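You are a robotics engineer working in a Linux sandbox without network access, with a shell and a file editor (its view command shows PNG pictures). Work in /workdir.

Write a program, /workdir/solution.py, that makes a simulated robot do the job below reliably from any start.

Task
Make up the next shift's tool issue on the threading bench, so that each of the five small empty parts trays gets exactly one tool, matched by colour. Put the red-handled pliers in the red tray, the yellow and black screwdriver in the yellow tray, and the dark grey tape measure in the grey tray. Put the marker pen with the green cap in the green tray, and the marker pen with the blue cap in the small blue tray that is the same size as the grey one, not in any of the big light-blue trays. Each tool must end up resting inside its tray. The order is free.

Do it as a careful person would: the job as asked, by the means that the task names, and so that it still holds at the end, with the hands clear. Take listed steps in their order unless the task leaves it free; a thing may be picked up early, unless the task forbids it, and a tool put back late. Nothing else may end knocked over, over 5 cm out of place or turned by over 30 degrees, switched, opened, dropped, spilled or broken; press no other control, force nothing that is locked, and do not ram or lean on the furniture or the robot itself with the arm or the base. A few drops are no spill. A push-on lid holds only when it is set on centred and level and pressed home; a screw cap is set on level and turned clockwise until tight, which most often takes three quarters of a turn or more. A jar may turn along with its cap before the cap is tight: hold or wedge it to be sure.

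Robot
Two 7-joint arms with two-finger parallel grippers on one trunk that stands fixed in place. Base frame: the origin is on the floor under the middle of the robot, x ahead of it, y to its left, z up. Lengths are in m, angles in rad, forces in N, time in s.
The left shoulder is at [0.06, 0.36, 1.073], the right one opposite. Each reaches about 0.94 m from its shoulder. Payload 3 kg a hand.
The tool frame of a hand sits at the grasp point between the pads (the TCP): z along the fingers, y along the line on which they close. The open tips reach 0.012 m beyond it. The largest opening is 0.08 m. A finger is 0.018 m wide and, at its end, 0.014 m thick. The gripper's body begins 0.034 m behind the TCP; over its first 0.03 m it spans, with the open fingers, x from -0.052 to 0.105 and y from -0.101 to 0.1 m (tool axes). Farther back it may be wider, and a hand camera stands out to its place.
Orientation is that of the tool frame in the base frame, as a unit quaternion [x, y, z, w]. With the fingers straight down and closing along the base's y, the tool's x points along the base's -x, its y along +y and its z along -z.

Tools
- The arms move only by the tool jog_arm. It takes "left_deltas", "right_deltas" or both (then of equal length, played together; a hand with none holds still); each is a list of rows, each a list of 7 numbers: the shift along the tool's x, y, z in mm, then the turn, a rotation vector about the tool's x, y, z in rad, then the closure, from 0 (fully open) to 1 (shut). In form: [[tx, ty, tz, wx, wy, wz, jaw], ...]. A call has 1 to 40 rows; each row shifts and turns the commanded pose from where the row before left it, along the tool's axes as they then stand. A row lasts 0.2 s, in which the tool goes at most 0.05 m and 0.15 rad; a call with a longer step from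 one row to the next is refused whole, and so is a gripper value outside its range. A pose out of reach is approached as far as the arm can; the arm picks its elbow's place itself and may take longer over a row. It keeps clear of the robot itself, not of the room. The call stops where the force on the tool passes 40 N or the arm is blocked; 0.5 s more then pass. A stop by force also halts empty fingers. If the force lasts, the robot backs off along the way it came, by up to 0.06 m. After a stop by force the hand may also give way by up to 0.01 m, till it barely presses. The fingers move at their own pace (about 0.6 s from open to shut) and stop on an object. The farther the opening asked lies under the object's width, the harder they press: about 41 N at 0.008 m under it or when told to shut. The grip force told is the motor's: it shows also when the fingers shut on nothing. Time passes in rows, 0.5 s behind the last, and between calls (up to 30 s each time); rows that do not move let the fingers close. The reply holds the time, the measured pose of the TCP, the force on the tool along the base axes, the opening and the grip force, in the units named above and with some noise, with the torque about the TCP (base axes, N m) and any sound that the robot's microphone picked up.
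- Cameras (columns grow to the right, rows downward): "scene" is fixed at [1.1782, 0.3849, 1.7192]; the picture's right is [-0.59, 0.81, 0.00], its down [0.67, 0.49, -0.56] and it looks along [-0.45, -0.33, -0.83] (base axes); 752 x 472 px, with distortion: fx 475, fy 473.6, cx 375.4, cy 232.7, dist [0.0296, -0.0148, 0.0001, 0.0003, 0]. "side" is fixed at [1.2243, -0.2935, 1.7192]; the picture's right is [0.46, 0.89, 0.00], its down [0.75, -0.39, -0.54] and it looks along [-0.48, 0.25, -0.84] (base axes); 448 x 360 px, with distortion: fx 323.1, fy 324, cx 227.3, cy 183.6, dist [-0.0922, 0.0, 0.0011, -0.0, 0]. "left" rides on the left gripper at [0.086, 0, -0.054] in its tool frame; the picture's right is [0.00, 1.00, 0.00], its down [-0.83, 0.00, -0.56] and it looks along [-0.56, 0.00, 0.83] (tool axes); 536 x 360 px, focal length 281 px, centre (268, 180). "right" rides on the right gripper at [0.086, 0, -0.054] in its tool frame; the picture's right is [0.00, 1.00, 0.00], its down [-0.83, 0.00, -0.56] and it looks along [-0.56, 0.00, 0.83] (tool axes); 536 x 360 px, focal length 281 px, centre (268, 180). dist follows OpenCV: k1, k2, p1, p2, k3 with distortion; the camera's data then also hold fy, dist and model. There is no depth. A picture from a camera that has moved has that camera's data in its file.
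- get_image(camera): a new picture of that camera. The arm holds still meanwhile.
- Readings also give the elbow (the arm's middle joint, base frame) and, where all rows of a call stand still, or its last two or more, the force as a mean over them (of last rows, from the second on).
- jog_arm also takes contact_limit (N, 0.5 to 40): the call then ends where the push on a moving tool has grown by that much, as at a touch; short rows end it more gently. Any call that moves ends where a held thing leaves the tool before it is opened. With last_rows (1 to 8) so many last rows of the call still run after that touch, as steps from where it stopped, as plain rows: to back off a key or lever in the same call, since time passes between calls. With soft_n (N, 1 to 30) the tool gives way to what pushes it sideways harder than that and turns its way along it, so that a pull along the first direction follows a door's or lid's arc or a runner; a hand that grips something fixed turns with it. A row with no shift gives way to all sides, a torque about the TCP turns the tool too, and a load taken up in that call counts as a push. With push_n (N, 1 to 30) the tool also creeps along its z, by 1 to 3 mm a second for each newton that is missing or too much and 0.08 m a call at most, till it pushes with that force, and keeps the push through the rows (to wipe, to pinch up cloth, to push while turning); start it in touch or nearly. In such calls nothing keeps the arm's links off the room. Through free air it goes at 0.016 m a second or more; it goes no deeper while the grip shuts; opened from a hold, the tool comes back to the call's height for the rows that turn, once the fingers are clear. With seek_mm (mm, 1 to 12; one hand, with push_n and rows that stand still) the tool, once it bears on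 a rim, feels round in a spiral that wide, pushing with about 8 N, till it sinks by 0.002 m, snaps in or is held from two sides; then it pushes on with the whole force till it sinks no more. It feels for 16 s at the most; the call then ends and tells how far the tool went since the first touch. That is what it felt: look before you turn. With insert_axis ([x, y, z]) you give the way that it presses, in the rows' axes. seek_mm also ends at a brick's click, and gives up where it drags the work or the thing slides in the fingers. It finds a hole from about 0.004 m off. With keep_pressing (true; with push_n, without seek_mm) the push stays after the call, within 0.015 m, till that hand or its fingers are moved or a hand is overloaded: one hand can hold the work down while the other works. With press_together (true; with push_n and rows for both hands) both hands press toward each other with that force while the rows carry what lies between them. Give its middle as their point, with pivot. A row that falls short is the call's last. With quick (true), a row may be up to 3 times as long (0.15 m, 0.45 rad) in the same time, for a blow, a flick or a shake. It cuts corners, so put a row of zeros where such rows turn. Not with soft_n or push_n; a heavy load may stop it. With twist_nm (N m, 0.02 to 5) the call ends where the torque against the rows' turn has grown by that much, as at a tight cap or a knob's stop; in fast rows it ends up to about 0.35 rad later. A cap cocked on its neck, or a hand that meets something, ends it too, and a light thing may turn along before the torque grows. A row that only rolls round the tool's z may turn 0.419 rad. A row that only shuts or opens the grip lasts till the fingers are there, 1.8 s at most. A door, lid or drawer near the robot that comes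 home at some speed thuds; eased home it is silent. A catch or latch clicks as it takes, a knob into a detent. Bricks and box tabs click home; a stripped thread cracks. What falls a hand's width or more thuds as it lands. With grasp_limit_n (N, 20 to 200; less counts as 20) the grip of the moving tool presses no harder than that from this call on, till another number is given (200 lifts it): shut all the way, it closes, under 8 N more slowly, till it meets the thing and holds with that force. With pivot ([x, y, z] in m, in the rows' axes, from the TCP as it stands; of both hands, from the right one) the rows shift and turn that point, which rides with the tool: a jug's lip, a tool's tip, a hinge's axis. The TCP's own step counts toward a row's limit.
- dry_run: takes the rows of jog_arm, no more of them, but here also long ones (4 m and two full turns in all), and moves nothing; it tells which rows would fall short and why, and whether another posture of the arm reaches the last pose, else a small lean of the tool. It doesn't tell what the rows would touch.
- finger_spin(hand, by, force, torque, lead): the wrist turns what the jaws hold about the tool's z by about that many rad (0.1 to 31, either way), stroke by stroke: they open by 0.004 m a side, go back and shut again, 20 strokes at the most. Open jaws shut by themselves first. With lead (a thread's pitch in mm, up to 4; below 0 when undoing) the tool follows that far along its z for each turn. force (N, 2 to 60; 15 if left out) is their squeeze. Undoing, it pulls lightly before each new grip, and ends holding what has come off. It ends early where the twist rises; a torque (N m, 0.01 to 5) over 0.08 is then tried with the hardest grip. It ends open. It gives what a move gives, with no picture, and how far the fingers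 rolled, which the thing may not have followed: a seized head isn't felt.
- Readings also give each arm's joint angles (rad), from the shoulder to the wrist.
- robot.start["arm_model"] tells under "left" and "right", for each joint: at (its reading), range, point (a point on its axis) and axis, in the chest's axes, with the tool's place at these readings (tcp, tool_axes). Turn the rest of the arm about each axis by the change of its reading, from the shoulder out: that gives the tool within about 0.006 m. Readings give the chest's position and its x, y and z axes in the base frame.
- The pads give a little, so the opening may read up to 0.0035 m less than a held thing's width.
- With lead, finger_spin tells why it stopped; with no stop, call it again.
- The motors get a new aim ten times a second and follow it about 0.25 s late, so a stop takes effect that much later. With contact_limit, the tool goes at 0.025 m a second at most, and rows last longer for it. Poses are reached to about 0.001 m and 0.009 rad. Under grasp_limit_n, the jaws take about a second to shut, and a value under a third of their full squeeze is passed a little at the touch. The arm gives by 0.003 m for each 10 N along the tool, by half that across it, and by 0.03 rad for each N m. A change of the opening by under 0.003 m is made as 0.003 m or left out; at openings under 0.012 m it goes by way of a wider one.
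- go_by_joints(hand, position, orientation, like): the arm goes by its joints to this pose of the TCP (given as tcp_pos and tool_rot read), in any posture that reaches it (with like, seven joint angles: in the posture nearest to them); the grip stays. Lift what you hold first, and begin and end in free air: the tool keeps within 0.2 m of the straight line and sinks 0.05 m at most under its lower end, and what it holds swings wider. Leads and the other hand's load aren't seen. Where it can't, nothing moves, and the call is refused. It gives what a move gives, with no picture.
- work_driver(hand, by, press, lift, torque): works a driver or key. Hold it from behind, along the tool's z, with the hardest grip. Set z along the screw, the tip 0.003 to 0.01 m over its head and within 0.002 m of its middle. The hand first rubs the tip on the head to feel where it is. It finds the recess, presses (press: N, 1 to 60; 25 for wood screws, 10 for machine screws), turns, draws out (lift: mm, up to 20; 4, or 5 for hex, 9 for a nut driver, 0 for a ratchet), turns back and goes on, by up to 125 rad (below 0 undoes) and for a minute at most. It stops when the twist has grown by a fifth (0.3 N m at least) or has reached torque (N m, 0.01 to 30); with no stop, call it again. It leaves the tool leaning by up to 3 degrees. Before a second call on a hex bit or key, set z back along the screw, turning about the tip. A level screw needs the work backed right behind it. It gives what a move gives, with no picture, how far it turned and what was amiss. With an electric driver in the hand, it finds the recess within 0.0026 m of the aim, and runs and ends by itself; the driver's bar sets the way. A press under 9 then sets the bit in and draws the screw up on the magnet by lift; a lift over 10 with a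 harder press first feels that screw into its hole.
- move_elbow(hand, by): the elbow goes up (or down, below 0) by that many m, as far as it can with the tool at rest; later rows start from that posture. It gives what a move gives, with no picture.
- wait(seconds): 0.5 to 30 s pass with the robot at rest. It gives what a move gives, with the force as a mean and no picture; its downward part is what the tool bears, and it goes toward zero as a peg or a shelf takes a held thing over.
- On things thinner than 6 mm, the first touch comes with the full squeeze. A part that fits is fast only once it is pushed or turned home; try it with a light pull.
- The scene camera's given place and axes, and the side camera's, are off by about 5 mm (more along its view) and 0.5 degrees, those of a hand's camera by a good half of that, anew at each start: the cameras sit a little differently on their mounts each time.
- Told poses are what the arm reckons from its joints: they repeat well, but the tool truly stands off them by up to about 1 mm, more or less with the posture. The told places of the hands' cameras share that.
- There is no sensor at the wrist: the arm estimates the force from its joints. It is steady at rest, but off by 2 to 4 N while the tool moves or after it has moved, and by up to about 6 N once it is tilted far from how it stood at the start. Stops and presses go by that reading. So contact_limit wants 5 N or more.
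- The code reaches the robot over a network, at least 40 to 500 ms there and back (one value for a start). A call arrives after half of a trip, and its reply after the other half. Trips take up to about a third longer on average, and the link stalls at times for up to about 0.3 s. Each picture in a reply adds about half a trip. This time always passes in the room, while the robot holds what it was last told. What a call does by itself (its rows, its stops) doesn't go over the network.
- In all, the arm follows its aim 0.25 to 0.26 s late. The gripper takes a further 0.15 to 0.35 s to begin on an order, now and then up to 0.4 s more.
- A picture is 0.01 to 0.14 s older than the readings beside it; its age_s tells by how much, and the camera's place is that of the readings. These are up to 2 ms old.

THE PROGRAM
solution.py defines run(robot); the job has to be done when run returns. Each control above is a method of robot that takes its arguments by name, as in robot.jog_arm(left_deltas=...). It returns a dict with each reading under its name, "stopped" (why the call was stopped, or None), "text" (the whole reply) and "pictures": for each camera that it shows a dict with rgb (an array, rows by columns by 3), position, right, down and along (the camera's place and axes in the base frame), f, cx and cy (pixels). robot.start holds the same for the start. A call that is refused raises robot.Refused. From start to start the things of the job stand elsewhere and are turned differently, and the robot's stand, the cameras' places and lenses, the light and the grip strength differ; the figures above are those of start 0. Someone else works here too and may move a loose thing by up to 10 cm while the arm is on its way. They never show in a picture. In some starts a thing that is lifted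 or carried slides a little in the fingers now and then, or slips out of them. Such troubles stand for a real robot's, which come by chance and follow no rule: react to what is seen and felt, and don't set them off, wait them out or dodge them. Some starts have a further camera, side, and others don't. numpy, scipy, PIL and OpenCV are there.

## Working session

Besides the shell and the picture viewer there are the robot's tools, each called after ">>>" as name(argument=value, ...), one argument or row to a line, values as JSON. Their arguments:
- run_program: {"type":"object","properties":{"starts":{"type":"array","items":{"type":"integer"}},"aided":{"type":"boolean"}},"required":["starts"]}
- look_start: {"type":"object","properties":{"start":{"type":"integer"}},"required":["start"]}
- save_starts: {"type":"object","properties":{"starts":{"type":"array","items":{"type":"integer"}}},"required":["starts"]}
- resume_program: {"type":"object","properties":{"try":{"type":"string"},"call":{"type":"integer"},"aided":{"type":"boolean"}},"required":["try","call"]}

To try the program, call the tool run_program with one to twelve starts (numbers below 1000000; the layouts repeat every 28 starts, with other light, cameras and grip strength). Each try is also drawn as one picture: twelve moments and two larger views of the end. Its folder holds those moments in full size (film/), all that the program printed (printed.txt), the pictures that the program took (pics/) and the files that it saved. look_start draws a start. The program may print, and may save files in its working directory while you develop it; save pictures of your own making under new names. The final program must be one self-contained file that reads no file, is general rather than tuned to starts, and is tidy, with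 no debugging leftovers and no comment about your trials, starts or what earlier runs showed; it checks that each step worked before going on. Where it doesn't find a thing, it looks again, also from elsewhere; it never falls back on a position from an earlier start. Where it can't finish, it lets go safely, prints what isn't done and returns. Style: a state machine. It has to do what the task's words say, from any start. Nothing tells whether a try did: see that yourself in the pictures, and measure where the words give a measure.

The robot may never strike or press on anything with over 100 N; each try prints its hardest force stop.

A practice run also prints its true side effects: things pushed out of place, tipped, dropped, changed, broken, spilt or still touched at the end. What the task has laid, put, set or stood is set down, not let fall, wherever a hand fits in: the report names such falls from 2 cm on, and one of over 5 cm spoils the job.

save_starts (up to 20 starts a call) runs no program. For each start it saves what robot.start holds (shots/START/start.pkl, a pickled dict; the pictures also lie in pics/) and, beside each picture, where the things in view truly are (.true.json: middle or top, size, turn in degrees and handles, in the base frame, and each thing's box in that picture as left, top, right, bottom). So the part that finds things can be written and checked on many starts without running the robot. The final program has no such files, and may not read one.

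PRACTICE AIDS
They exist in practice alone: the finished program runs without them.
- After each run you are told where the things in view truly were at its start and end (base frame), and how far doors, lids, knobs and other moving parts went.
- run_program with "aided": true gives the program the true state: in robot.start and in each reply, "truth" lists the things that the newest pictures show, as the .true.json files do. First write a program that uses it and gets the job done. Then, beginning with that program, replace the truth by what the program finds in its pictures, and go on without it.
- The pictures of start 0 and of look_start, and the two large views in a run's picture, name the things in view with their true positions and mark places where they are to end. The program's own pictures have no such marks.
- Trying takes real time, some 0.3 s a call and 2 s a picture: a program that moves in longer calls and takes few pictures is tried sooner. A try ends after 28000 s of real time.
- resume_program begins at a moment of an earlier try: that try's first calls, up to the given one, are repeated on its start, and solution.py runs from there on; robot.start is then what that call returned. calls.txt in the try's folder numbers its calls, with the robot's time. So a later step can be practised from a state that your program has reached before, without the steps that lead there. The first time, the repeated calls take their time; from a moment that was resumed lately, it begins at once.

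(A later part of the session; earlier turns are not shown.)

```bash
cd /workdir; ls dev runs shots | head -120; cat dev/p1_base.py
```

```text
dev:
cal_test.py
col.py
e1.py
e2.py
e3.py
e4.py
e5.py
env.py
lib0.py
meas.py
mont.py
p1_base.py
p2_vision.py
t_vis.py

runs:
003_start13
004_start13
005_start3
006_start2
006_start22
007_start28
007_start29
007_start31
007_start33
007_start34
007_start36
007_start37
007_start39
007_start44
007_start45
007_start49
007_start53
008_start13

shots:
0
1
10
11
12
13
14
15
16
17
18
19
2
20
21
22
23
24
25
26
27
3
4
5
6
7
8
9
"""Lays five hand tools into the parts trays of their colours.

The hand cameras are first calibrated on the texture of the bench. Trays and tools are then
found by matching simple solid models to the pictures. For each tool a grip and a set-down are
planned together, against the arm's reach and a height map of the bench, and carried out with a
fresh look before each descent. The state machine is the class Job at the end of the file.
"""
import math
from dataclasses import dataclass
from enum import Enum, auto

import cv2
import numpy as np
from scipy.optimize import least_squares
from scipy.spatial.transform import Rotation

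BENCH_HEIGHT = 0.75        # first guess; the calibration measures it
AREA_X = (0.585, 1.04)     # the part of the room that is searched
AREA_Y = (-0.74, 0.74)


# ---------------------------------------------------------------- rigid motions

def frame(position=(0.0, 0.0, 0.0), yaw=0.0, pitch=0.0, roll=0.0):
    """4 x 4 poses from positions and angles, which broadcast against each other."""
    values = np.stack(np.broadcast_arrays(*np.moveaxis(np.asarray(position, float), -1, 0),
                                          yaw, pitch, roll), -1)
    poses = np.zeros(values.shape[:-1] + (4, 4))
    turns = Rotation.from_euler("ZYX", values[..., 3:].reshape(-1, 3)).as_matrix()
    poses[..., :3, :3] = turns.reshape(values.shape[:-1] + (3, 3))
    poses[..., :3, 3] = values[..., :3]
    poses[..., 3, 3] = 1.0
    return poses


def motion(step):
    """The pose of a shift and a rotation vector, given as six numbers."""
    pose = frame(step[:3])
    pose[:3, :3] = Rotation.from_rotvec(step[3:6]).as_matrix()
    return pose


def step_between(start, end):
    """The shift and rotation vector, in the axes of start, that lead to end."""
    change = np.linalg.inv(start) @ end
    return np.r_[change[:3, 3], Rotation.from_matrix(change[:3, :3]).as_rotvec()]


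def placed(pose, points):
    return points @ np.swapaxes(pose[..., :3, :3], -1, -2) + pose[..., None, :3, 3]


def raised(pose, height):
    result = pose.copy()
    result[..., 2, 3] += height
    return result


def heading(pose):
    return np.arctan2(pose[..., 1, 0], pose[..., 0, 0])


def apart(first, second):
    return np.linalg.norm(first[..., :3, 3] - second[..., :3, 3], axis=-1)


def wrapped(angle):
    return (angle + math.pi) % (2 * math.pi) - math.pi


def ramp(value, zero, one):
    return np.clip((value - zero) / (one - zero), 0, 1)


def lattice(xs, ys, zs):
    return np.stack(np.meshgrid(xs, ys, zs, indexing="ij"), -1)


DOWN = frame(pitch=math.pi)    # fingers straight down, camera on the robot's side


# ---------------------------------------------------------------- models of the things

def rod(*stations, height=None):
    """Corner points of a round bar through (x, y, radius) stations."""
    angles = np.linspace(0, 2 * math.pi, 16, endpoint=False)
    return np.array([(x, y + r * math.cos(a), (height or r) * math.sin(a))
                     for x, y, r in stations for a in angles])


def slab(outline, *heights):
    return np.array([(x, y, z) for x, y in outline for z in heights])


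def arc(radius, start=0.0, end=2 * math.pi, count=24):
    angles = np.linspace(start, end, count)
    return radius * np.c_[np.cos(angles), np.sin(angles)]


def rounded_box(half, radius):
    signs = ((1, 1), (-1, 1), (-1, -1), (1, -1))
    return np.vstack([(np.asarray(half) - radius) * sign
                      + arc(radius, i * math.pi / 2, (i + 1) * math.pi / 2, 5)
                      for i, sign in enumerate(signs)])


class Shape:
    """A thing as convex parts, each a material and its corner points; x runs along the thing.

    rest is the height of the origin over the support, face that of the surface seen from above.
    """

    def __init__(self, parts, rest, face, symmetric=False):
        self.parts, self.rest, self.face, self.symmetric = parts, rest, face, symmetric
        self.points = np.vstack([points for _, points in parts])


class ToolShape(Shape):
    """grips lists (place along x, width, cost); bite is how far under the origin the fingertips
    reach at best and at least; poise is the cost of setting the thing down aslant."""

    def __init__(self, parts, rest, face, grips, bite, poise=0.0, symmetric=False):
        super().__init__(parts, rest, face, symmetric)
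        self.grips, self.bite, self.poise = np.array(grips), bite, poise
        self.outline = cv2.convexHull(self.points[:, :2].astype(np.float32))[:, 0].astype(float)
        cells = np.round(self.points / 0.005).astype(int)
        self.skin = self.points[np.unique(cells, axis=0, return_index=True)[1]]


class TrayShape(Shape):
    FLOOR = 0.004     # thickness of the floor
    FLARE = 0.004     # how far a wall leans out from the floor to the rim
    CORNER = 0.02

    def __init__(self, colour, half, height):
        self.half, self.height = np.array(half), height
        self.floor = self.half - 0.008
        self.mouth = slab(rounded_box(self.floor + self.FLARE, 0.024), height)
        lip = slab(rounded_box(self.half + 0.005, 0.024), height - 0.009, height)
        body = np.vstack([slab(rounded_box(self.half - 0.004, 0.022), 0.0),
                          slab(rounded_box(self.half, 0.022), height - 0.009)])
        super().__init__([(colour, body), (colour, lip), ("plain", self.mouth)],
                         0.0, height, symmetric=True)

    def room(self, points):
        """Distance of points (in the tray's axes) from the floor's edge, below 0 outside."""
        over = np.abs(points[..., :2]) - (self.floor - self.CORNER)
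        return (self.CORNER - np.linalg.norm(np.maximum(over, 0), axis=-1)
                - np.minimum(over.max(-1), 0))


def pliers():
    parts = [("steel", slab([(x, side * y) for side in (1, -1) for x, y in
                             ((0.032, 0.009), (0.037, 0.012), (0.071, 0.012), (0.0865, 0.006))],
                            -0.005, 0.005))]
    for side in (1, -1):
        line = [(x, side * y, r) for x, y, r in (
            (-0.0865, 0.0205, 0.0055), (-0.055, 0.0215, 0.0065), (-0.025, 0.0195, 0.0066),
            (0.0, 0.0155, 0.0068), (0.0145, 0.0125, 0.0078))]
        parts += [("red", rod(*line[i:i + 2])) for i in range(len(line) - 1)]
        parts.append(("steel", rod((0.0145, side * 0.012, 0.0053), (0.034, side * 0.005, 0.0053))))
    return ToolShape(parts, 0.008, 0.009, grips=[(0.042, 0.024, 0.0), (0.052, 0.024, 1.5)],
                     bite=(0.007, 0.001), poise=2.0)


def screwdriver():
    parts = [("yellow", rod((-0.0715, 0, 0.006), (-0.066, 0, 0.0112), (-0.057, 0, 0.0115))),
             ("dark", rod((-0.057, 0, 0.0115), (-0.035, 0, 0.011), (-0.016, 0, 0.0092))),
             ("yellow", rod((-0.016, 0, 0.0092), (-0.002, 0, 0.0095), (0.002, 0, 0.007))),
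             ("plain", rod((0.002, 0, 0.002), (0.066, 0, 0.002), (0.0715, 0, 0.001)))]
    grips = [(-0.058, 0.023, 1.0), (-0.048, 0.023, 0.3), (-0.038, 0.022, 0.0),
             (-0.026, 0.021, 0.3), (-0.012, 0.019, 1.0)]
    return ToolShape(parts, 0.011, 0.012, grips, bite=(0.009, 0.003), poise=2.0)


def marker(colour):
    parts = [(colour, rod((-0.0675, 0, 0.0075), (-0.0595, 0, 0.008))),
             ("white", rod((-0.0595, 0, 0.0082), (0.0185, 0, 0.0082))),
             (colour, rod((0.0205, 0, 0.0092), (0.064, 0, 0.0088), (0.0675, 0, 0.007)))]
    grips = [(-0.052, 0.017, 1.6), (-0.04, 0.017, 0.8), (-0.025, 0.017, 0.3), (-0.01, 0.017, 0.0),
             (0.005, 0.017, 0.0), (0.035, 0.019, 1.0), (0.052, 0.019, 2.0)]
    return ToolShape(parts, 0.009, 0.010, grips, bite=(0.008, 0.003), poise=2.0)


def tape_measure():
    """The tape measure standing on its flat edge, and lying on its side."""
    arch = np.vstack([arc(0.0335, -math.pi / 2, math.pi / 2, 16),
                      [(-0.029, 0.0335), (-0.033, 0.029), (-0.033, -0.029), (-0.029, -0.0335)]])
    parts = [("brown", slab(arch, -0.016, 0.016))]
    parts += [("disc", slab(arc(0.0265), side * 0.016, side * 0.0185)) for side in (1, -1)]
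    on_edge = [(material, points[:, [1, 2, 0]]) for material, points in parts]
    return [ToolShape(on_edge, 0.033, 0.052, [(0.0, 0.033, 0.0)], (0.0, -0.018), 400.0, True),
            ToolShape(parts, 0.0175, 0.033, [(-0.006, 0.067, 0.0)], (0.008, -0.006), 10.0)]


TRAYS = {"red tray": TrayShape("red", (0.095, 0.06), 0.04),
         "yellow tray": TrayShape("yellow", (0.095, 0.06), 0.04),
         "green tray": TrayShape("green", (0.095, 0.07), 0.05),
         "grey tray": TrayShape("grey", (0.095, 0.07), 0.05),
         "blue tray": TrayShape("blue", (0.095, 0.07), 0.05)}
TOOLS = {"tape measure": tape_measure(), "blue marker": [marker("blue")],
         "green marker": [marker("green")], "screwdriver": [screwdriver()], "pliers": [pliers()]}
TRAY_OF = {"tape measure": "grey tray", "blue marker": "blue tray", "green marker": "green tray",
           "screwdriver": "yellow tray", "pliers": "red tray"}


@dataclass
class Thing:
    """A model at a pose, with how well its colours and edges agree with the pictures (0 to 1)."""
    shape: Shape
    pose: np.ndarray
    colour: float = 0.0
    edges: float = 0.0

    @property
    def merit(self):
        return self.colour + self.edges

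    @property
    def credible(self):
        return self.colour > 0.45 and self.edges > 0.5 and self.merit > 1.15

    def room_in(self, tray):
        """How far the whole outline keeps from the edge of a tray's floor."""
        points = placed(np.linalg.inv(tray.pose) @ self.pose, slab(self.shape.outline, 0.0))
        return tray.shape.room(points).min()


# ---------------------------------------------------------------- the gripper's solid

FINGER_PROFILE = ((0.012, 0.014), (-0.005, 0.014), (-0.015, 0.0205), (-0.025, 0.025),
                  (-0.034, 0.0265))    # (z, thickness)
PALM = np.vstack([block.reshape(-1, 3) for block in (
    lattice(np.linspace(-0.02, 0.02, 5), np.linspace(-0.1, 0.1, 23), [-0.0345]),
    lattice([-0.052, -0.042, -0.032, 0.032], np.linspace(-0.1, 0.1, 23), [-0.045]),
    lattice(np.linspace(0.035, 0.105, 9), np.linspace(-0.025, 0.025, 6), [-0.05]))])
FINGER = np.array([(x, share * thickness, z) for z, thickness in FINGER_PROFILE
                   for share in (0.0, 0.5, 1.0) for x in (-0.0095, 0.0, 0.0095)])
MAX_OPENING = 0.08


def finger_points(opening, side):
    return (FINGER + np.multiply.outer(opening, [[0.0, 0.5, 0.0]])) * (1, side, 1)


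def hand_points(opening):
    """Points on the underside of the hand in the tool's axes, for one opening or an array."""
    palm = np.broadcast_to(PALM, np.shape(opening) + PALM.shape)
    return np.concatenate([finger_points(opening, 1), finger_points(opening, -1), palm], -2)
```

```bash
cd /workdir; cat dev/p2_vision.py
```

```text
# ---------------------------------------------------------------- pictures

def convex(pixels):
    return cv2.convexHull(np.clip(pixels, -4000, 4000).astype(np.float32))[:, 0]


def fill(image, polygon, value):
    cv2.fillConvexPoly(image, np.round(polygon * 16).astype(np.int32), value, cv2.LINE_8, 4)


def disc(radius):
    return cv2.getStructuringElement(cv2.MORPH_ELLIPSE, (2 * radius + 1,) * 2)


def sample(image, pixels):
    return cv2.remap(image, pixels.astype(np.float32), None, cv2.INTER_LINEAR)


def material_maps(image):
    """How much each pixel of a white-balanced picture looks like each material."""
    hue, saturation, value = cv2.split(cv2.cvtColor(image, cv2.COLOR_RGB2HSV))
    chroma = saturation * value
    red, green, blue = cv2.split(np.log(cv2.GaussianBlur(image, (0, 0), 1.0) + 8))

    def tint(centre, half):
        return ramp(np.abs((hue - centre + 180) % 360 - 180), half + 12, half)

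    vivid = ramp(saturation, 0.15, 0.27) * ramp(chroma, 12, 24)
    neutral = ramp(saturation, 0.28, 0.14)
    maps = {
        "red": tint(0, 13) * vivid,
        "green": tint(130, 32) * vivid,
        "blue": tint(212, 30) * vivid,
        "yellow": tint(55, 15) * np.maximum(ramp(chroma, 45, 70),
                                            ramp(chroma, 10, 25) * ramp(value, 180, 220)),
        "brown": (ramp(red - blue, 0.06, 0.14) * ramp(red - green, 0.02, 0.07)
                  * ramp(saturation, 0.6, 0.45) * ramp(value, 205, 165)),
        "white": neutral * ramp(value, 100, 170),
        "grey": neutral * ramp(value, 85, 155),
        "steel": ramp(saturation, 0.36, 0.2),
        "dark": ramp(value, 190, 135) * ramp(saturation, 0.65, 0.45),
    }
    maps["disc"] = neutral * (1 - maps["brown"])
    return {name: likeness.astype(np.float32) for name, likeness in maps.items()}


class View:
    """A picture as a pinhole camera sees it; clear marks the pixels that show the room."""

    def __init__(self, picture, bench, gains=None):
        self.focal = np.array([picture["f"], picture.get("fy", picture["f"])])
        self.centre = np.array([picture["cx"], picture["cy"]]) - 0.5
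        axes = np.array([picture["right"], picture["down"], picture["along"]]).T
        self.told = frame(picture["position"])
        self.told[:3, :3] = Rotation.from_matrix(axes).as_matrix()
        self.pose = self.told
        image = np.ascontiguousarray(picture["rgb"])
        if "dist" in picture:
            lens = np.diag([*self.focal, 1.0])
            lens[:2, 2] = self.centre
            image = cv2.undistort(image, lens, np.array(picture["dist"], float))
        image = cv2.GaussianBlur(image.astype(np.float32), (0, 0), 0.7)
        self.clear = np.pad(np.ones(np.subtract(image.shape[:2], 4), np.float32), 2)
        self.gains = self.white_balance(image, bench) if gains is None else gains
        self.image = image * self.gains
        self.materials = material_maps(self.image)

    def white_balance(self, image, bench):
        """Channel gains that make the bench top neutral."""
        spots = lattice(np.arange(0.63, 1.0, 0.01), np.arange(-0.55, 0.55, 0.01), [bench])[:, :, 0]
        colours = sample(image, self.project(spots)).reshape(-1, 3)
        top = colours.max(1)
        dull = colours[(top > 25) & (top < 170) & (np.ptp(colours, axis=1) < 0.25 * top)]
        if len(dull) < 50:
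            return np.ones(3, np.float32)
        return (1 / np.median(dull / dull.mean(1, keepdims=True), axis=0)).astype(np.float32)

    def correct(self, mount):
        self.pose = self.told @ motion(mount)

    def local(self, points):
        return (points - self.pose[:3, 3]) @ self.pose[:3, :3]

    def project(self, points):
        local = self.local(points)
        return local[..., :2] / np.maximum(local[..., 2:], 0.01) * self.focal + self.centre

    def ground(self, pixels, height):
        """Where the rays of these pixels meet a level plane."""
        rays = np.c_[(pixels - self.centre) / self.focal, np.ones(len(pixels))]
        rays = rays @ self.pose[:3, :3].T
        return self.pose[:3, 3] + rays * ((height - self.pose[2, 3]) / rays[:, 2:])

    def hide(self, points):
        """Marks the pixels behind a convex solid as not clear."""
        covered = np.zeros(self.clear.shape, np.uint8)
        fill(covered, convex(self.project(points)), 1)
        self.clear = self.clear * (1 - cv2.dilate(covered, disc(4)))

    def hide_fingers(self, tool, opening):
        for side in (1, -1):
            points = finger_points(opening, side)
            self.hide(placed(tool, points[FINGER[:, 2] > -0.006]))
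            self.hide(placed(tool, points[FINGER[:, 2] < 0] * (1.25, 1, 1)))

    def silhouettes(self, shape, pose):
        """(material, corner points, their pixels) round each part, from the farthest part on."""
        found = []
        for material, points in shape.parts:
            world = placed(pose, points)
            pixels = self.project(world)
            if self.local(world)[:, 2].min() > 0.01:
                ring = cv2.convexHull(pixels.astype(np.float32), returnPoints=False)[:, 0]
                distance = np.linalg.norm(world.mean(0) - self.pose[:3, 3])
                found.append((distance, material, points[ring], pixels[ring]))
        return [entry[1:] for entry in sorted(found, key=lambda entry: -entry[0])]


def without_tray_walls(view, trays, rims=True):
    """A mask of the view's clear pixels less the outsides of the trays."""
    mask = view.clear.copy()
    for tray in trays:
        walls = np.zeros(mask.shape, np.uint8)
        fill(walls, convex(view.project(placed(tray.pose, tray.shape.points))), 1)
        fill(walls, convex(view.project(placed(tray.pose, tray.shape.mouth))), 0)
        mask[walls > 0] = 0
    return mask


# ---------------------------------------------------------------- camera calibration

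PATCH = 12    # half the side of a matched patch, in mm


def bench_texture(view, grid):
    """The bench top as seen from straight above, without shading, and where that is usable."""
    pixels = view.project(grid)
    image = sample(view.image, pixels)
    usable = (sample(view.clear, pixels) > 0.9) & (np.ptp(image, axis=2) < 0.25 * image.max(2) + 8)
    grey = np.log(image.mean(2) + 10)
    texture = cv2.GaussianBlur(grey, (0, 0), 1.0) - cv2.GaussianBlur(grey, (0, 0), 6)
    return texture, cv2.erode(usable.astype(np.uint8), np.ones((2 * PATCH + 1,) * 2, np.uint8))


def matching_spots(first, second, reach):
    """Rows of (row, column, row shift, column shift) of patches found in both textures."""
    border = PATCH + reach
    shared = np.pad((first[1] & second[1])[border:-border, border:-border], border)
    corners = cv2.goodFeaturesToTrack(first[0], 60, 0.003, PATCH, mask=shared, blockSize=7)
    spots = []
    for column, row in [] if corners is None else corners[:, 0].astype(int):
        patch, window = (texture[row - half:row + half + 1, column - half:column + half + 1]
                         for texture, half in ((first[0], PATCH), (second[0], border)))
        match = cv2.matchTemplate(window, patch, cv2.TM_CCOEFF_NORMED)
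        _, peak, _, (u, v) = cv2.minMaxLoc(match)
        if peak > 0.8 and 0 < u < 2 * reach and 0 < v < 2 * reach:
            fine = [0.5 * (a - b) / min(a + b - 2 * peak, -1e-6) for a, b in
                    (match[[v - 1, v + 1], u], match[v, [u - 1, u + 1]])]
            spots.append((row, column, v - reach + fine[0], u - reach + fine[1]))
    return np.array(spots).reshape(-1, 4)


def calibrate(views, side):
    """The error of a hand camera's mount and the bench's height that make its views agree.

    Returns None where the views share too little of the bench.
    """
    unknown = np.r_[np.zeros(6), BENCH_HEIGHT]
    xs, ys = np.arange(0.615, 1.0, 0.001), np.arange(-0.3, 0.3, 0.001) + 0.3 * side
    pairs = []

    def misfit(values):
        for view in views:
            view.correct(values)
        gaps = [(a.ground(in_a, values[6]) - b.ground(in_b, values[6]))[:, :2].ravel() / 0.0007
                for a, in_a, b, in_b in pairs]
        return np.concatenate([values[:3] / 0.003, values[3:6] / 0.006, *gaps])

    for reach, loss in ((16, "soft_l1"), (5, "cauchy")):
        misfit(unknown)
        grid = lattice(xs, ys, [unknown[6]])[:, :, 0]
        textures = [bench_texture(view, grid) for view in views]
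        pairs = []
        for i, j in zip(*np.triu_indices(len(views), 1)):
            spots = matching_spots(textures[i], textures[j], reach)
            here = grid[spots[:, 0].astype(int), spots[:, 1].astype(int)]
            there = here + np.c_[spots[:, 2:] * 0.001, np.zeros(len(spots))]
            pairs.append((views[i], views[i].project(here), views[j], views[j].project(there)))
        if sum(len(pair[1]) for pair in pairs) < 40:
            return None
        unknown = least_squares(misfit, unknown, loss=loss, x_scale=0.003).x
    return (unknown[:6], unknown[6]) if np.median(np.abs(misfit(unknown))) < 1.5 else None


def bench_end(view, side, bench):
    """The y of the bench's end on one side: the first edge that crosses its whole depth."""
    ys = side * np.arange(0.5, 0.74, 0.002)
    grid = lattice(np.arange(0.64, 1.0, 0.005), ys, [bench])[:, :, 0]
    image = np.log(sample(view.image, view.project(grid)) + 20)
    steps = np.percentile(np.abs(image[:, 3:] - image[:, :-3]).max(2), 35, axis=0)
    return ys[1 + np.argmax(steps > 0.5 * steps.max())]


# ---------------------------------------------------------------- finding things

CELL = 0.003        # size of a cell of the top-down search
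ON_BENCH = np.array([0.02, 0.02, 0.0003, 0.002, 0.002, 0.2])     # freedom of a pose in a fit
LEANING = np.array([0.02, 0.02, 0.005, 0.15, 0.08, 0.2])
IN_HAND = np.array([0.006, 0.001, 0.0015, 0.03, 0.12, 0.03])


def colour_agreement(shape, pose, views):
    """How well each part shows its material, and its surroundings don't."""
    sums = {}
    for view in views:
        labels = np.zeros(view.clear.shape, np.uint8)
        names = list(view.materials)
        for material, _, pixels in view.silhouettes(shape, pose):
            if material in names:
                fill(labels, pixels, names.index(material) + 1)
        width = 0.005 * view.focal[0] / max(apart(pose, view.pose), 0.1)
        border = cv2.dilate(labels, np.ones((2 * round(width) + 1,) * 2, np.uint8)) * (labels == 0)
        for label in np.unique(labels[labels > 0]):
            likeness = view.materials[names[label - 1]]
            zones = [(zone == label) & (view.clear > 0) for zone in (labels, border)]
            total = np.array([(likeness[zone].sum(), zone.sum()) for zone in zones])
            sums[label] = sums.get(label, 0) + total
    rates = [((inner[0] / inner[1] - 0.5 * outer[0] / max(outer[1], 1)), inner[1] ** 0.25)
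             for inner, outer in sums.values() if inner[1] > 10]
    return float(np.average(*np.transpose(rates)[:1], weights=np.transpose(rates)[1])) if rates else 0.0


def outline_samples(shape, pose, view):
    """Points along the model's visible edges: (in the model, outward normals, materials)."""
    parts = view.silhouettes(shape, pose)
    sides = []
    for _, _, pixels in parts:
        along = np.roll(pixels, -1, 0) - pixels
        length = np.maximum(np.linalg.norm(along, axis=1), 1e-6)
        sides.append((length, np.c_[along[:, 1], -along[:, 0]] / length[:, None]))
    spacing = max(3.0, sum(min(length.sum(), 3000) for length, _ in sides) / 500)
    found = [(np.zeros((0, 3)), np.zeros((0, 2)), np.zeros(0, str))]
    for i, ((material, points, _), (length, normals)) in enumerate(zip(parts, sides)):
        ends = np.cumsum(length)
        marks = np.arange(spacing / 2, ends[-1], max(spacing, ends[-1] / 600))
        k = np.searchsorted(ends, marks)
        share = ((ends[k] - marks) / length[k])[:, None]
        spots = points[k] * share + np.roll(points, -1, 0)[k] * (1 - share)
        pixels = view.project(placed(pose, spots))
        keep = np.ones(len(k), bool)
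        if not len(k):
            continue
        for j, (other, _, corners) in enumerate(parts):
            if j > i or (j < i and other == material):
                beyond = (pixels + normals[k])[:, None] - corners
                keep &= (beyond * sides[j][1]).sum(2).max(1) > 0
        keep &= sample(view.clear, pixels[None])[0] > 0.9
        found.append((spots[keep], normals[k][keep], np.full(keep.sum(), material)))
    return [np.concatenate(column) for column in zip(*found)]


def edge_profiles(shape, pose, view, offsets):
    """Across each outline sample, the contrast at these pixel offsets, the same weighted by the
    materials on both sides, and how the sample moves across the edge with the pose."""
    points, normals, materials = outline_samples(shape, pose, view)
    if not len(points):
        return np.zeros((0, len(offsets))), np.zeros((0, len(offsets))), np.zeros((0, 6))
    pixels = view.project(placed(pose, points))

    def across(image, shift, rows=slice(None)):
        return sample(image, pixels[rows, None] + (offsets + shift)[:, None] * normals[rows, None])

    inner, outer = across(view.image, -1), across(view.image, 1)
    contrast = np.linalg.norm(inner - outer, axis=2) / ((inner + outer).mean(2) / 2 + 60)
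    contrast *= np.minimum(across(view.clear, -2), across(view.clear, 2))
    strength = contrast.copy()
    for material in set(materials) & set(view.materials):
        rows, likeness = materials == material, view.materials[material]
        strength[rows] *= ((0.3 + 0.7 * across(likeness, -2.5, rows))
                           * (1 - 0.4 * across(likeness, 2.5, rows)))
    slopes = [((view.project(placed(pose @ motion(1e-4 * unit), points)) - pixels) * normals).sum(1)
              for unit in np.eye(6)]
    return contrast, strength, np.transpose(slopes) / 1e-4


def fit(shape, guess, views, freedom=ON_BENCH, reaches=(10, 5, 3), pivot=(0.0, 0.0, 0.0)):
    """Moves a model from a guess until its outline lies on the edges in the views.

    freedom tells how far it is likely to shift along and turn about its axes, at the pivot.
    """
    lever = np.eye(6)
    lever[:3, 3:] = np.cross(np.eye(3), pivot)
    pose, weight = guess, lever.T @ np.diag(freedom ** -2.0) @ lever
    weight = np.linalg.inv(lever @ np.diag(freedom ** 2) @ lever.T)
    for reach in (*reaches, None):
        offsets = np.arange(-1.5, 1.6, 0.5) if reach is None else np.arange(-reach, reach + 0.1, 0.5)
        contrast, strength, slopes = (np.concatenate(column) for column in zip(
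            *[edge_profiles(shape, pose, view, offsets) for view in views]))
        if len(slopes) < 25:
            return Thing(shape, pose)
        if reach is None:
            edges = ramp(contrast.max(1), 0.04, 0.1).mean()
            return Thing(shape, pose, colour_agreement(shape, pose, views), float(edges))
        so_far, step = step_between(guess, pose), np.zeros(6)
        for blur in np.linspace(0.7, 0.35, 8) * reach:
            miss = offsets - (slopes @ step)[:, None]
            pull = strength ** 3 * np.exp(-0.5 * (miss / blur) ** 2)
            target = (pull @ offsets) / (pull.sum(1) + 1e-12)
            trust = pull.max(1) / (pull.max(1) + 0.08 ** 3)
            trust *= 30 / len(trust) / (blur ** 2 + (target - slopes @ step) ** 2)
            step = np.linalg.solve(slopes.T @ (trust[:, None] * slopes) + weight,
                                   slopes.T @ (trust * target) - weight @ so_far)
        pose = pose @ motion(step)


def top_view_kernels(shape, yaw):
    """For each material, the weights that rate a place by colour_agreement from straight above."""
    half = math.ceil(np.linalg.norm(shape.points[:, :2], axis=1).max() / CELL) + 3
    labels = np.zeros((2 * half + 1,) * 2, np.uint8)
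    names = sorted({material for material, _ in shape.parts} - {"plain", "disc"})
    for material, points in sorted(shape.parts, key=lambda part: part[1][:, 2].max()):
        if material != "plain":
            label = names.index(material) + 1 if material in names else 255
            cells = placed(frame(yaw=yaw), points * (1, 0.85, 1))[:, 1::-1] / CELL + half
            fill(labels, convex(cells), label)
    border = cv2.dilate(labels * (labels < 255), disc(2)) * (labels == 0)
    kernels = {}
    for label, name in enumerate(names, 1):
        inner, outer = labels == label, border == label
        kernels[name] = (inner / inner.sum() - 0.5 * outer / outer.sum()).astype(np.float32)
    return kernels


def likely_poses(shape, views, bench, trays=(), count=5):
    """The level poses at which the colours seen from above best suit a model."""
    grid = lattice(np.arange(*AREA_X, CELL), np.arange(*AREA_Y, CELL), [bench + shape.face])[:, :, 0]
    seen = []
    for view in views:
        pixels = view.project(grid)
        seen.append((view, pixels, sample(without_tray_walls(view, trays), pixels)))
    cover = np.maximum(sum(mask for _, _, mask in seen), 1e-3)
    maps = {name: sum(sample(view.materials[name], pixels) * mask for view, pixels, mask in seen)
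            / cover for name in top_view_kernels(shape, 0.0)}
    yaws = np.radians(np.arange(0, 180 if shape.symmetric else 360, 6))
    scores = np.array([np.mean([cv2.filter2D(maps[name], -1, kernel, borderType=cv2.BORDER_CONSTANT)
                                for name, kernel in top_view_kernels(shape, yaw).items()], axis=0)
                       for yaw in yaws])
    poses = []
    while len(poses) < count and scores.max() > 0.3:
        turn, row, column = np.unravel_index(scores.argmax(), scores.shape)
        poses.append(frame((*grid[row, column, :2], bench + shape.rest), yaws[turn]))
        scores[np.arange(turn - 4, turn + 5) % len(yaws),
               max(row - 8, 0):row + 9, max(column - 8, 0):column + 9] = 0
    return poses


def best_of(things):
    best = max(things, key=lambda thing: thing.merit * thing.credible, default=None)
    return best if best and best.credible else None


def find_tray(shape, views, bench):
    return best_of([fit(shape, pose, views) for pose in likely_poses(shape, views, bench, count=3)])


def find_tool(shapes, views, bench, trays):
    return best_of([fit(shape, pose, views) for shape in shapes
                    for pose in likely_poses(shape, views, bench, trays)])
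```

```bash
cd /workdir; cat dev/t_vis.py; cat dev/lib0.py; cat dev/mont.py; cat dev/e5.py
```

```text
import pickle,glob,sys,time
exec(open('p1_base.py').read()+open('p2_vision.py').read())
np.set_printoptions(precision=4,suppress=True,linewidth=160)
def toolpose(r,h):
    T=frame(r[h+'_tcp_pos']); T[:3,:3]=Rotation.from_quat(r[h+'_tool_rot']).as_matrix(); return T
def truth(log):
    T={}
    for n,r in log:
        for t in r.get('truth',[]): T[(t['name'],round(t['centre'][0],2),round(t['centre'][1],2))]=t
    return list(T.values())
def err(name,th,T):
    key={'tray':'parts tray','measure':'tape measure','marker':'marker pen','screwdriver':'cross screwdriver','pliers':'pliers'}[name.split()[-1]]
    c=[t for t in T if t['name']==key]
    if not c: return None
    t=min(c,key=lambda t:np.linalg.norm(np.array(t['centre'][:2])-th.pose[:2,3]))
    P=frame(t['centre'],math.radians(t['yaw']))
    if key=='pliers': P=P@frame((0,.0075,0))
    d=(np.linalg.inv(P)@th.pose)[:3,3]*1000; a=wrapped(heading(th.pose)-heading(P))
    if th.shape.symmetric: a=wrapped(2*a)/2
    return np.array([d[0],d[1],math.degrees(a)])
def views_of(d):
    log=pickle.load(open(d+'/log.pkl','rb')); out={}
    for h,s in(('left',1),('right',-1)):
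        vs=[];last=None;g=None
        for n,r in log:
            if h+'_tcp_pos' in r: last=r
            if h in r.get('pictures',{}):
                v=View(r['pictures'][h],.75,g); g=v.gains; v.hide_fingers(toolpose(last,h),last[h+'_finger_gap']); vs.append(v)
        out[h]=vs,calibrate(vs,s)
    return out,log
if __name__=='__main__':
  for d in sorted(glob.glob('../runs/00[67]_*')):
    o,log=views_of(d); T=truth(log); k=-1 if '007' in d else -2
    vs=[o[h][0][k] for h in o]; bench=np.mean([o[h][1][1] for h in o]); t=time.time()
    s=f"{d[-2:]} z{bench:.4f} ends {bench_end(vs[0],1,bench):.3f} {bench_end(vs[1],-1,bench):.3f}"; trays=[]
    for n,sh in list(TRAYS.items())+list(TOOLS.items()):
        if n in TRAYS: c=[fit(sh,p,vs) for p in likely_poses(sh,vs,bench,count=3)]
        else: c=[fit(x,p,vs) for x in sh for p in likely_poses(x,vs,bench,trays)]
        c.sort(key=lambda x:-x.merit); th=c[0] if c else None
        if th is None: s+=f' |{n[:3]} NONE'; continue
        if n in TRAYS: trays.append(th)
        e=err(n,th,T); oth=[x.merit for x in c if apart(x.pose,th.pose)>.02 or x.shape is not th.shape]
        s+=f" |{n[:2]} {th.colour*100:.0f}/{th.edges*100:.0f}({max(oth,default=0)*100:.0f}) "+(','.join(f'{x:.0f}' for x in e) if e is not None else '?')+('' if th.credible else '!!')
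    print(s,round(time.time()-t))
import math, pickle, time
import numpy as np, cv2
from scipy.spatial.transform import Rotation as Rot
np.set_printoptions(precision=4,suppress=True,linewidth=160)
DOWN=np.diag([-1.,1,-1])
def rv(v): return Rot.from_rotvec(v).as_matrix()
def rz(a): return rv([0,0,a])
def orient(yaw,tilt=0,az=0):
    return rv(np.array([math.sin(az),-math.cos(az),0])*tilt)@rz(yaw)@DOWN
class Bot:
    verbose=False
    def __init__(s,robot):
        s.r=robot; s.last=robot.start; s.log=[('start',robot.start)]; s.jaw={'left':0,'right':0}
    def pose(s,h):
        return np.array(s.last[h+'_tcp_pos']),Rot.from_quat(s.last[h+'_tool_rot']).as_matrix()
    def rows(s,h,p,R,step=.045,turn=.14):
        p0,R0=s.pose(h); w=Rot.from_matrix(R0.T@R).as_rotvec()
        n=max(1,math.ceil(np.linalg.norm(p-p0)/step),math.ceil(np.linalg.norm(w)/turn))
        return [[*map(float,1000*(R0@rv(w*i/n)).T@(p-p0)/n),*map(float,w/n),s.jaw[h]] for i in range(n)]
    def call(s,name,**k):
        r=getattr(s.r,name)(**k)
        s.log.append((name,r))
        if 'left_tcp_pos' in r: s.last=r
        return r
    def move(s,h,p,R,step=.045,turn=.14,**k):
        p=np.array(p,float)
        rows=s.rows(h,p,R,step,turn)
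        for i in range(0,len(rows),40):
            r=s.call('jog_arm',**{h+'_deltas':rows[i:i+40]},**k)
            if r['stopped']: break
        q,Q=s.pose(h)
        if s.verbose or (r['stopped'] and 'contact_limit' not in k) or (not r['stopped'] and np.linalg.norm(q-p)>.005): print('move',h,p,'->',q,'rot err %.3f'%Rot.from_matrix(Q.T@R).magnitude(),r['stopped'],'F',r[h+'_wrist_force'],'gap',r[h+'_finger_gap'],'q',r[h+'_joint angles'],'t',r['clock'],list(r.get('pictures',{})))
        return r
    def grip(s,h,j,**k):
        s.jaw[h]=j
        r=s.call('jog_arm',**{h+'_deltas':[[0,0,0,0,0,0,j]]},**k)
        print('grip',j,r[h+'_finger_gap'],r[h+'_grasp_force'],r['stopped'],r['clock']); return r
    def shot(s,c):
        return s.call('get_image',camera=c)
    def save(s,n='log.pkl'): pickle.dump(s.log,open(n,'wb'))
import sys,cv2,numpy as np
out=sys.argv[1]; cols=int(sys.argv[2]); sc=float(sys.argv[3]); fs=sys.argv[4:]
ims=[]
for f in fs:
    im=cv2.imread(f)
    if ims: im=cv2.resize(im,ims[0].shape[1::-1],interpolation=cv2.INTER_CUBIC if sc>=1 else cv2.INTER_AREA)
    else: im=cv2.resize(im,None,fx=sc,fy=sc,interpolation=cv2.INTER_CUBIC if sc>=1 else cv2.INTER_AREA)
    cv2.putText(im,f.split('/')[-1][:-4],(3,14),0,.5,(0,255,255),1); ims.append(im)
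while len(ims)%cols: ims.append(ims[0]*0)
cv2.imwrite(out,np.vstack([np.hstack(ims[j:j+cols]) for j in range(0,len(ims),cols)]))
def run(robot):
    b=Bot(robot)
    def tr(name):
        for t in b.last.get('truth',[]):
            if name in t['name']: print('   ',t['name'],t['centre'],t['yaw'],t['tilt'],t['foot_top_z'])
    def via(h,y0,y1,p):
        for a in np.linspace(y0,y1,3)[1:]: b.move(h,p,orient(a))
    def pp(h,name,g,yaw0,yaw,gap,pl,yaw2,tilt=0,az=0,t0=0,az0=0):
        g=np.array(g); pl=np.array(pl)
        via(h,yaw0,yaw,[g[0]-.02,g[1],.9])
        R=orient(yaw,t0,az0); b.grip(h,1-(gap+.016)/.08)
        b.move(h,g+[0,0,.1],R); b.shot(h)
        b.move(h,g+[0,0,.02],R); b.move(h,g,R,step=.003,contact_limit=6); print(name,'at',b.pose(h)[0],b.last['stopped']); b.shot(h)
        b.grip(h,1); b.move(h,g+[0,0,.09],R,step=.02); b.shot(h); tr(name); print(b.last[h+'_finger_gap'],b.last[h+'_wrist_force'],b.last[h+'_moment'])
        R=orient(yaw2,tilt,az)
        b.move(h,pl+[0,0,.09],R,step=.02,turn=.1); b.shot(h); tr(name)
        b.move(h,pl+[0,0,.04],R,step=.02); b.move(h,pl,R,step=.003,contact_limit=6); print('down',b.pose(h)[0],b.last['stopped'] is not None); b.shot(h); tr(name)
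        b.grip(h,1-(gap+.008)/.08); b.move(h,pl+[0,0,.1],R,step=.02); b.shot(h); tr(name)
        b.move(h,[pl[0]-.1,pl[1],.92],orient(yaw2))
    r=math.radians
    pp('right','pliers',[.6995,-.341,.764],0,r(90),.025,[.8412,-.4247,.765],r(96))
    # screwdriver: tip toward 118 deg
    c=np.array([.681,-.059])-.045*np.array([math.cos(r(118)),math.sin(r(118))])
    d=np.array([.91,-.148])-.045*np.array([math.cos(r(49)),math.sin(r(49))])
    pp('right','screw',[*c,.765],r(96),r(118),.023,[*d,.768],r(49),.35,r(20))
    b.move('right',[.55,-.4,1.0],orient(.8))
    pp('left','tape',[.669,.238,.793],0,r(-25),.042,[.84,.21,.793],0)
    c=np.array([.674,.107])-.04*np.array([math.cos(r(43)),math.sin(r(43))])
    pp('left','marker',[*c,.767],0,r(43-180),.018,[.832,.07,.769],r(-180),.3,r(0),.3,r(43))
    b.move('left',[.68,.3,1.11],orient(-3.14,.72)); b.shot('left')
    via('right',.8,3.14,[.6,-.3,1.05]); b.move('right',[.68,-.3,1.11],orient(3.14,.72)); b.shot('right'); b.shot('scene')
    b.save()
```

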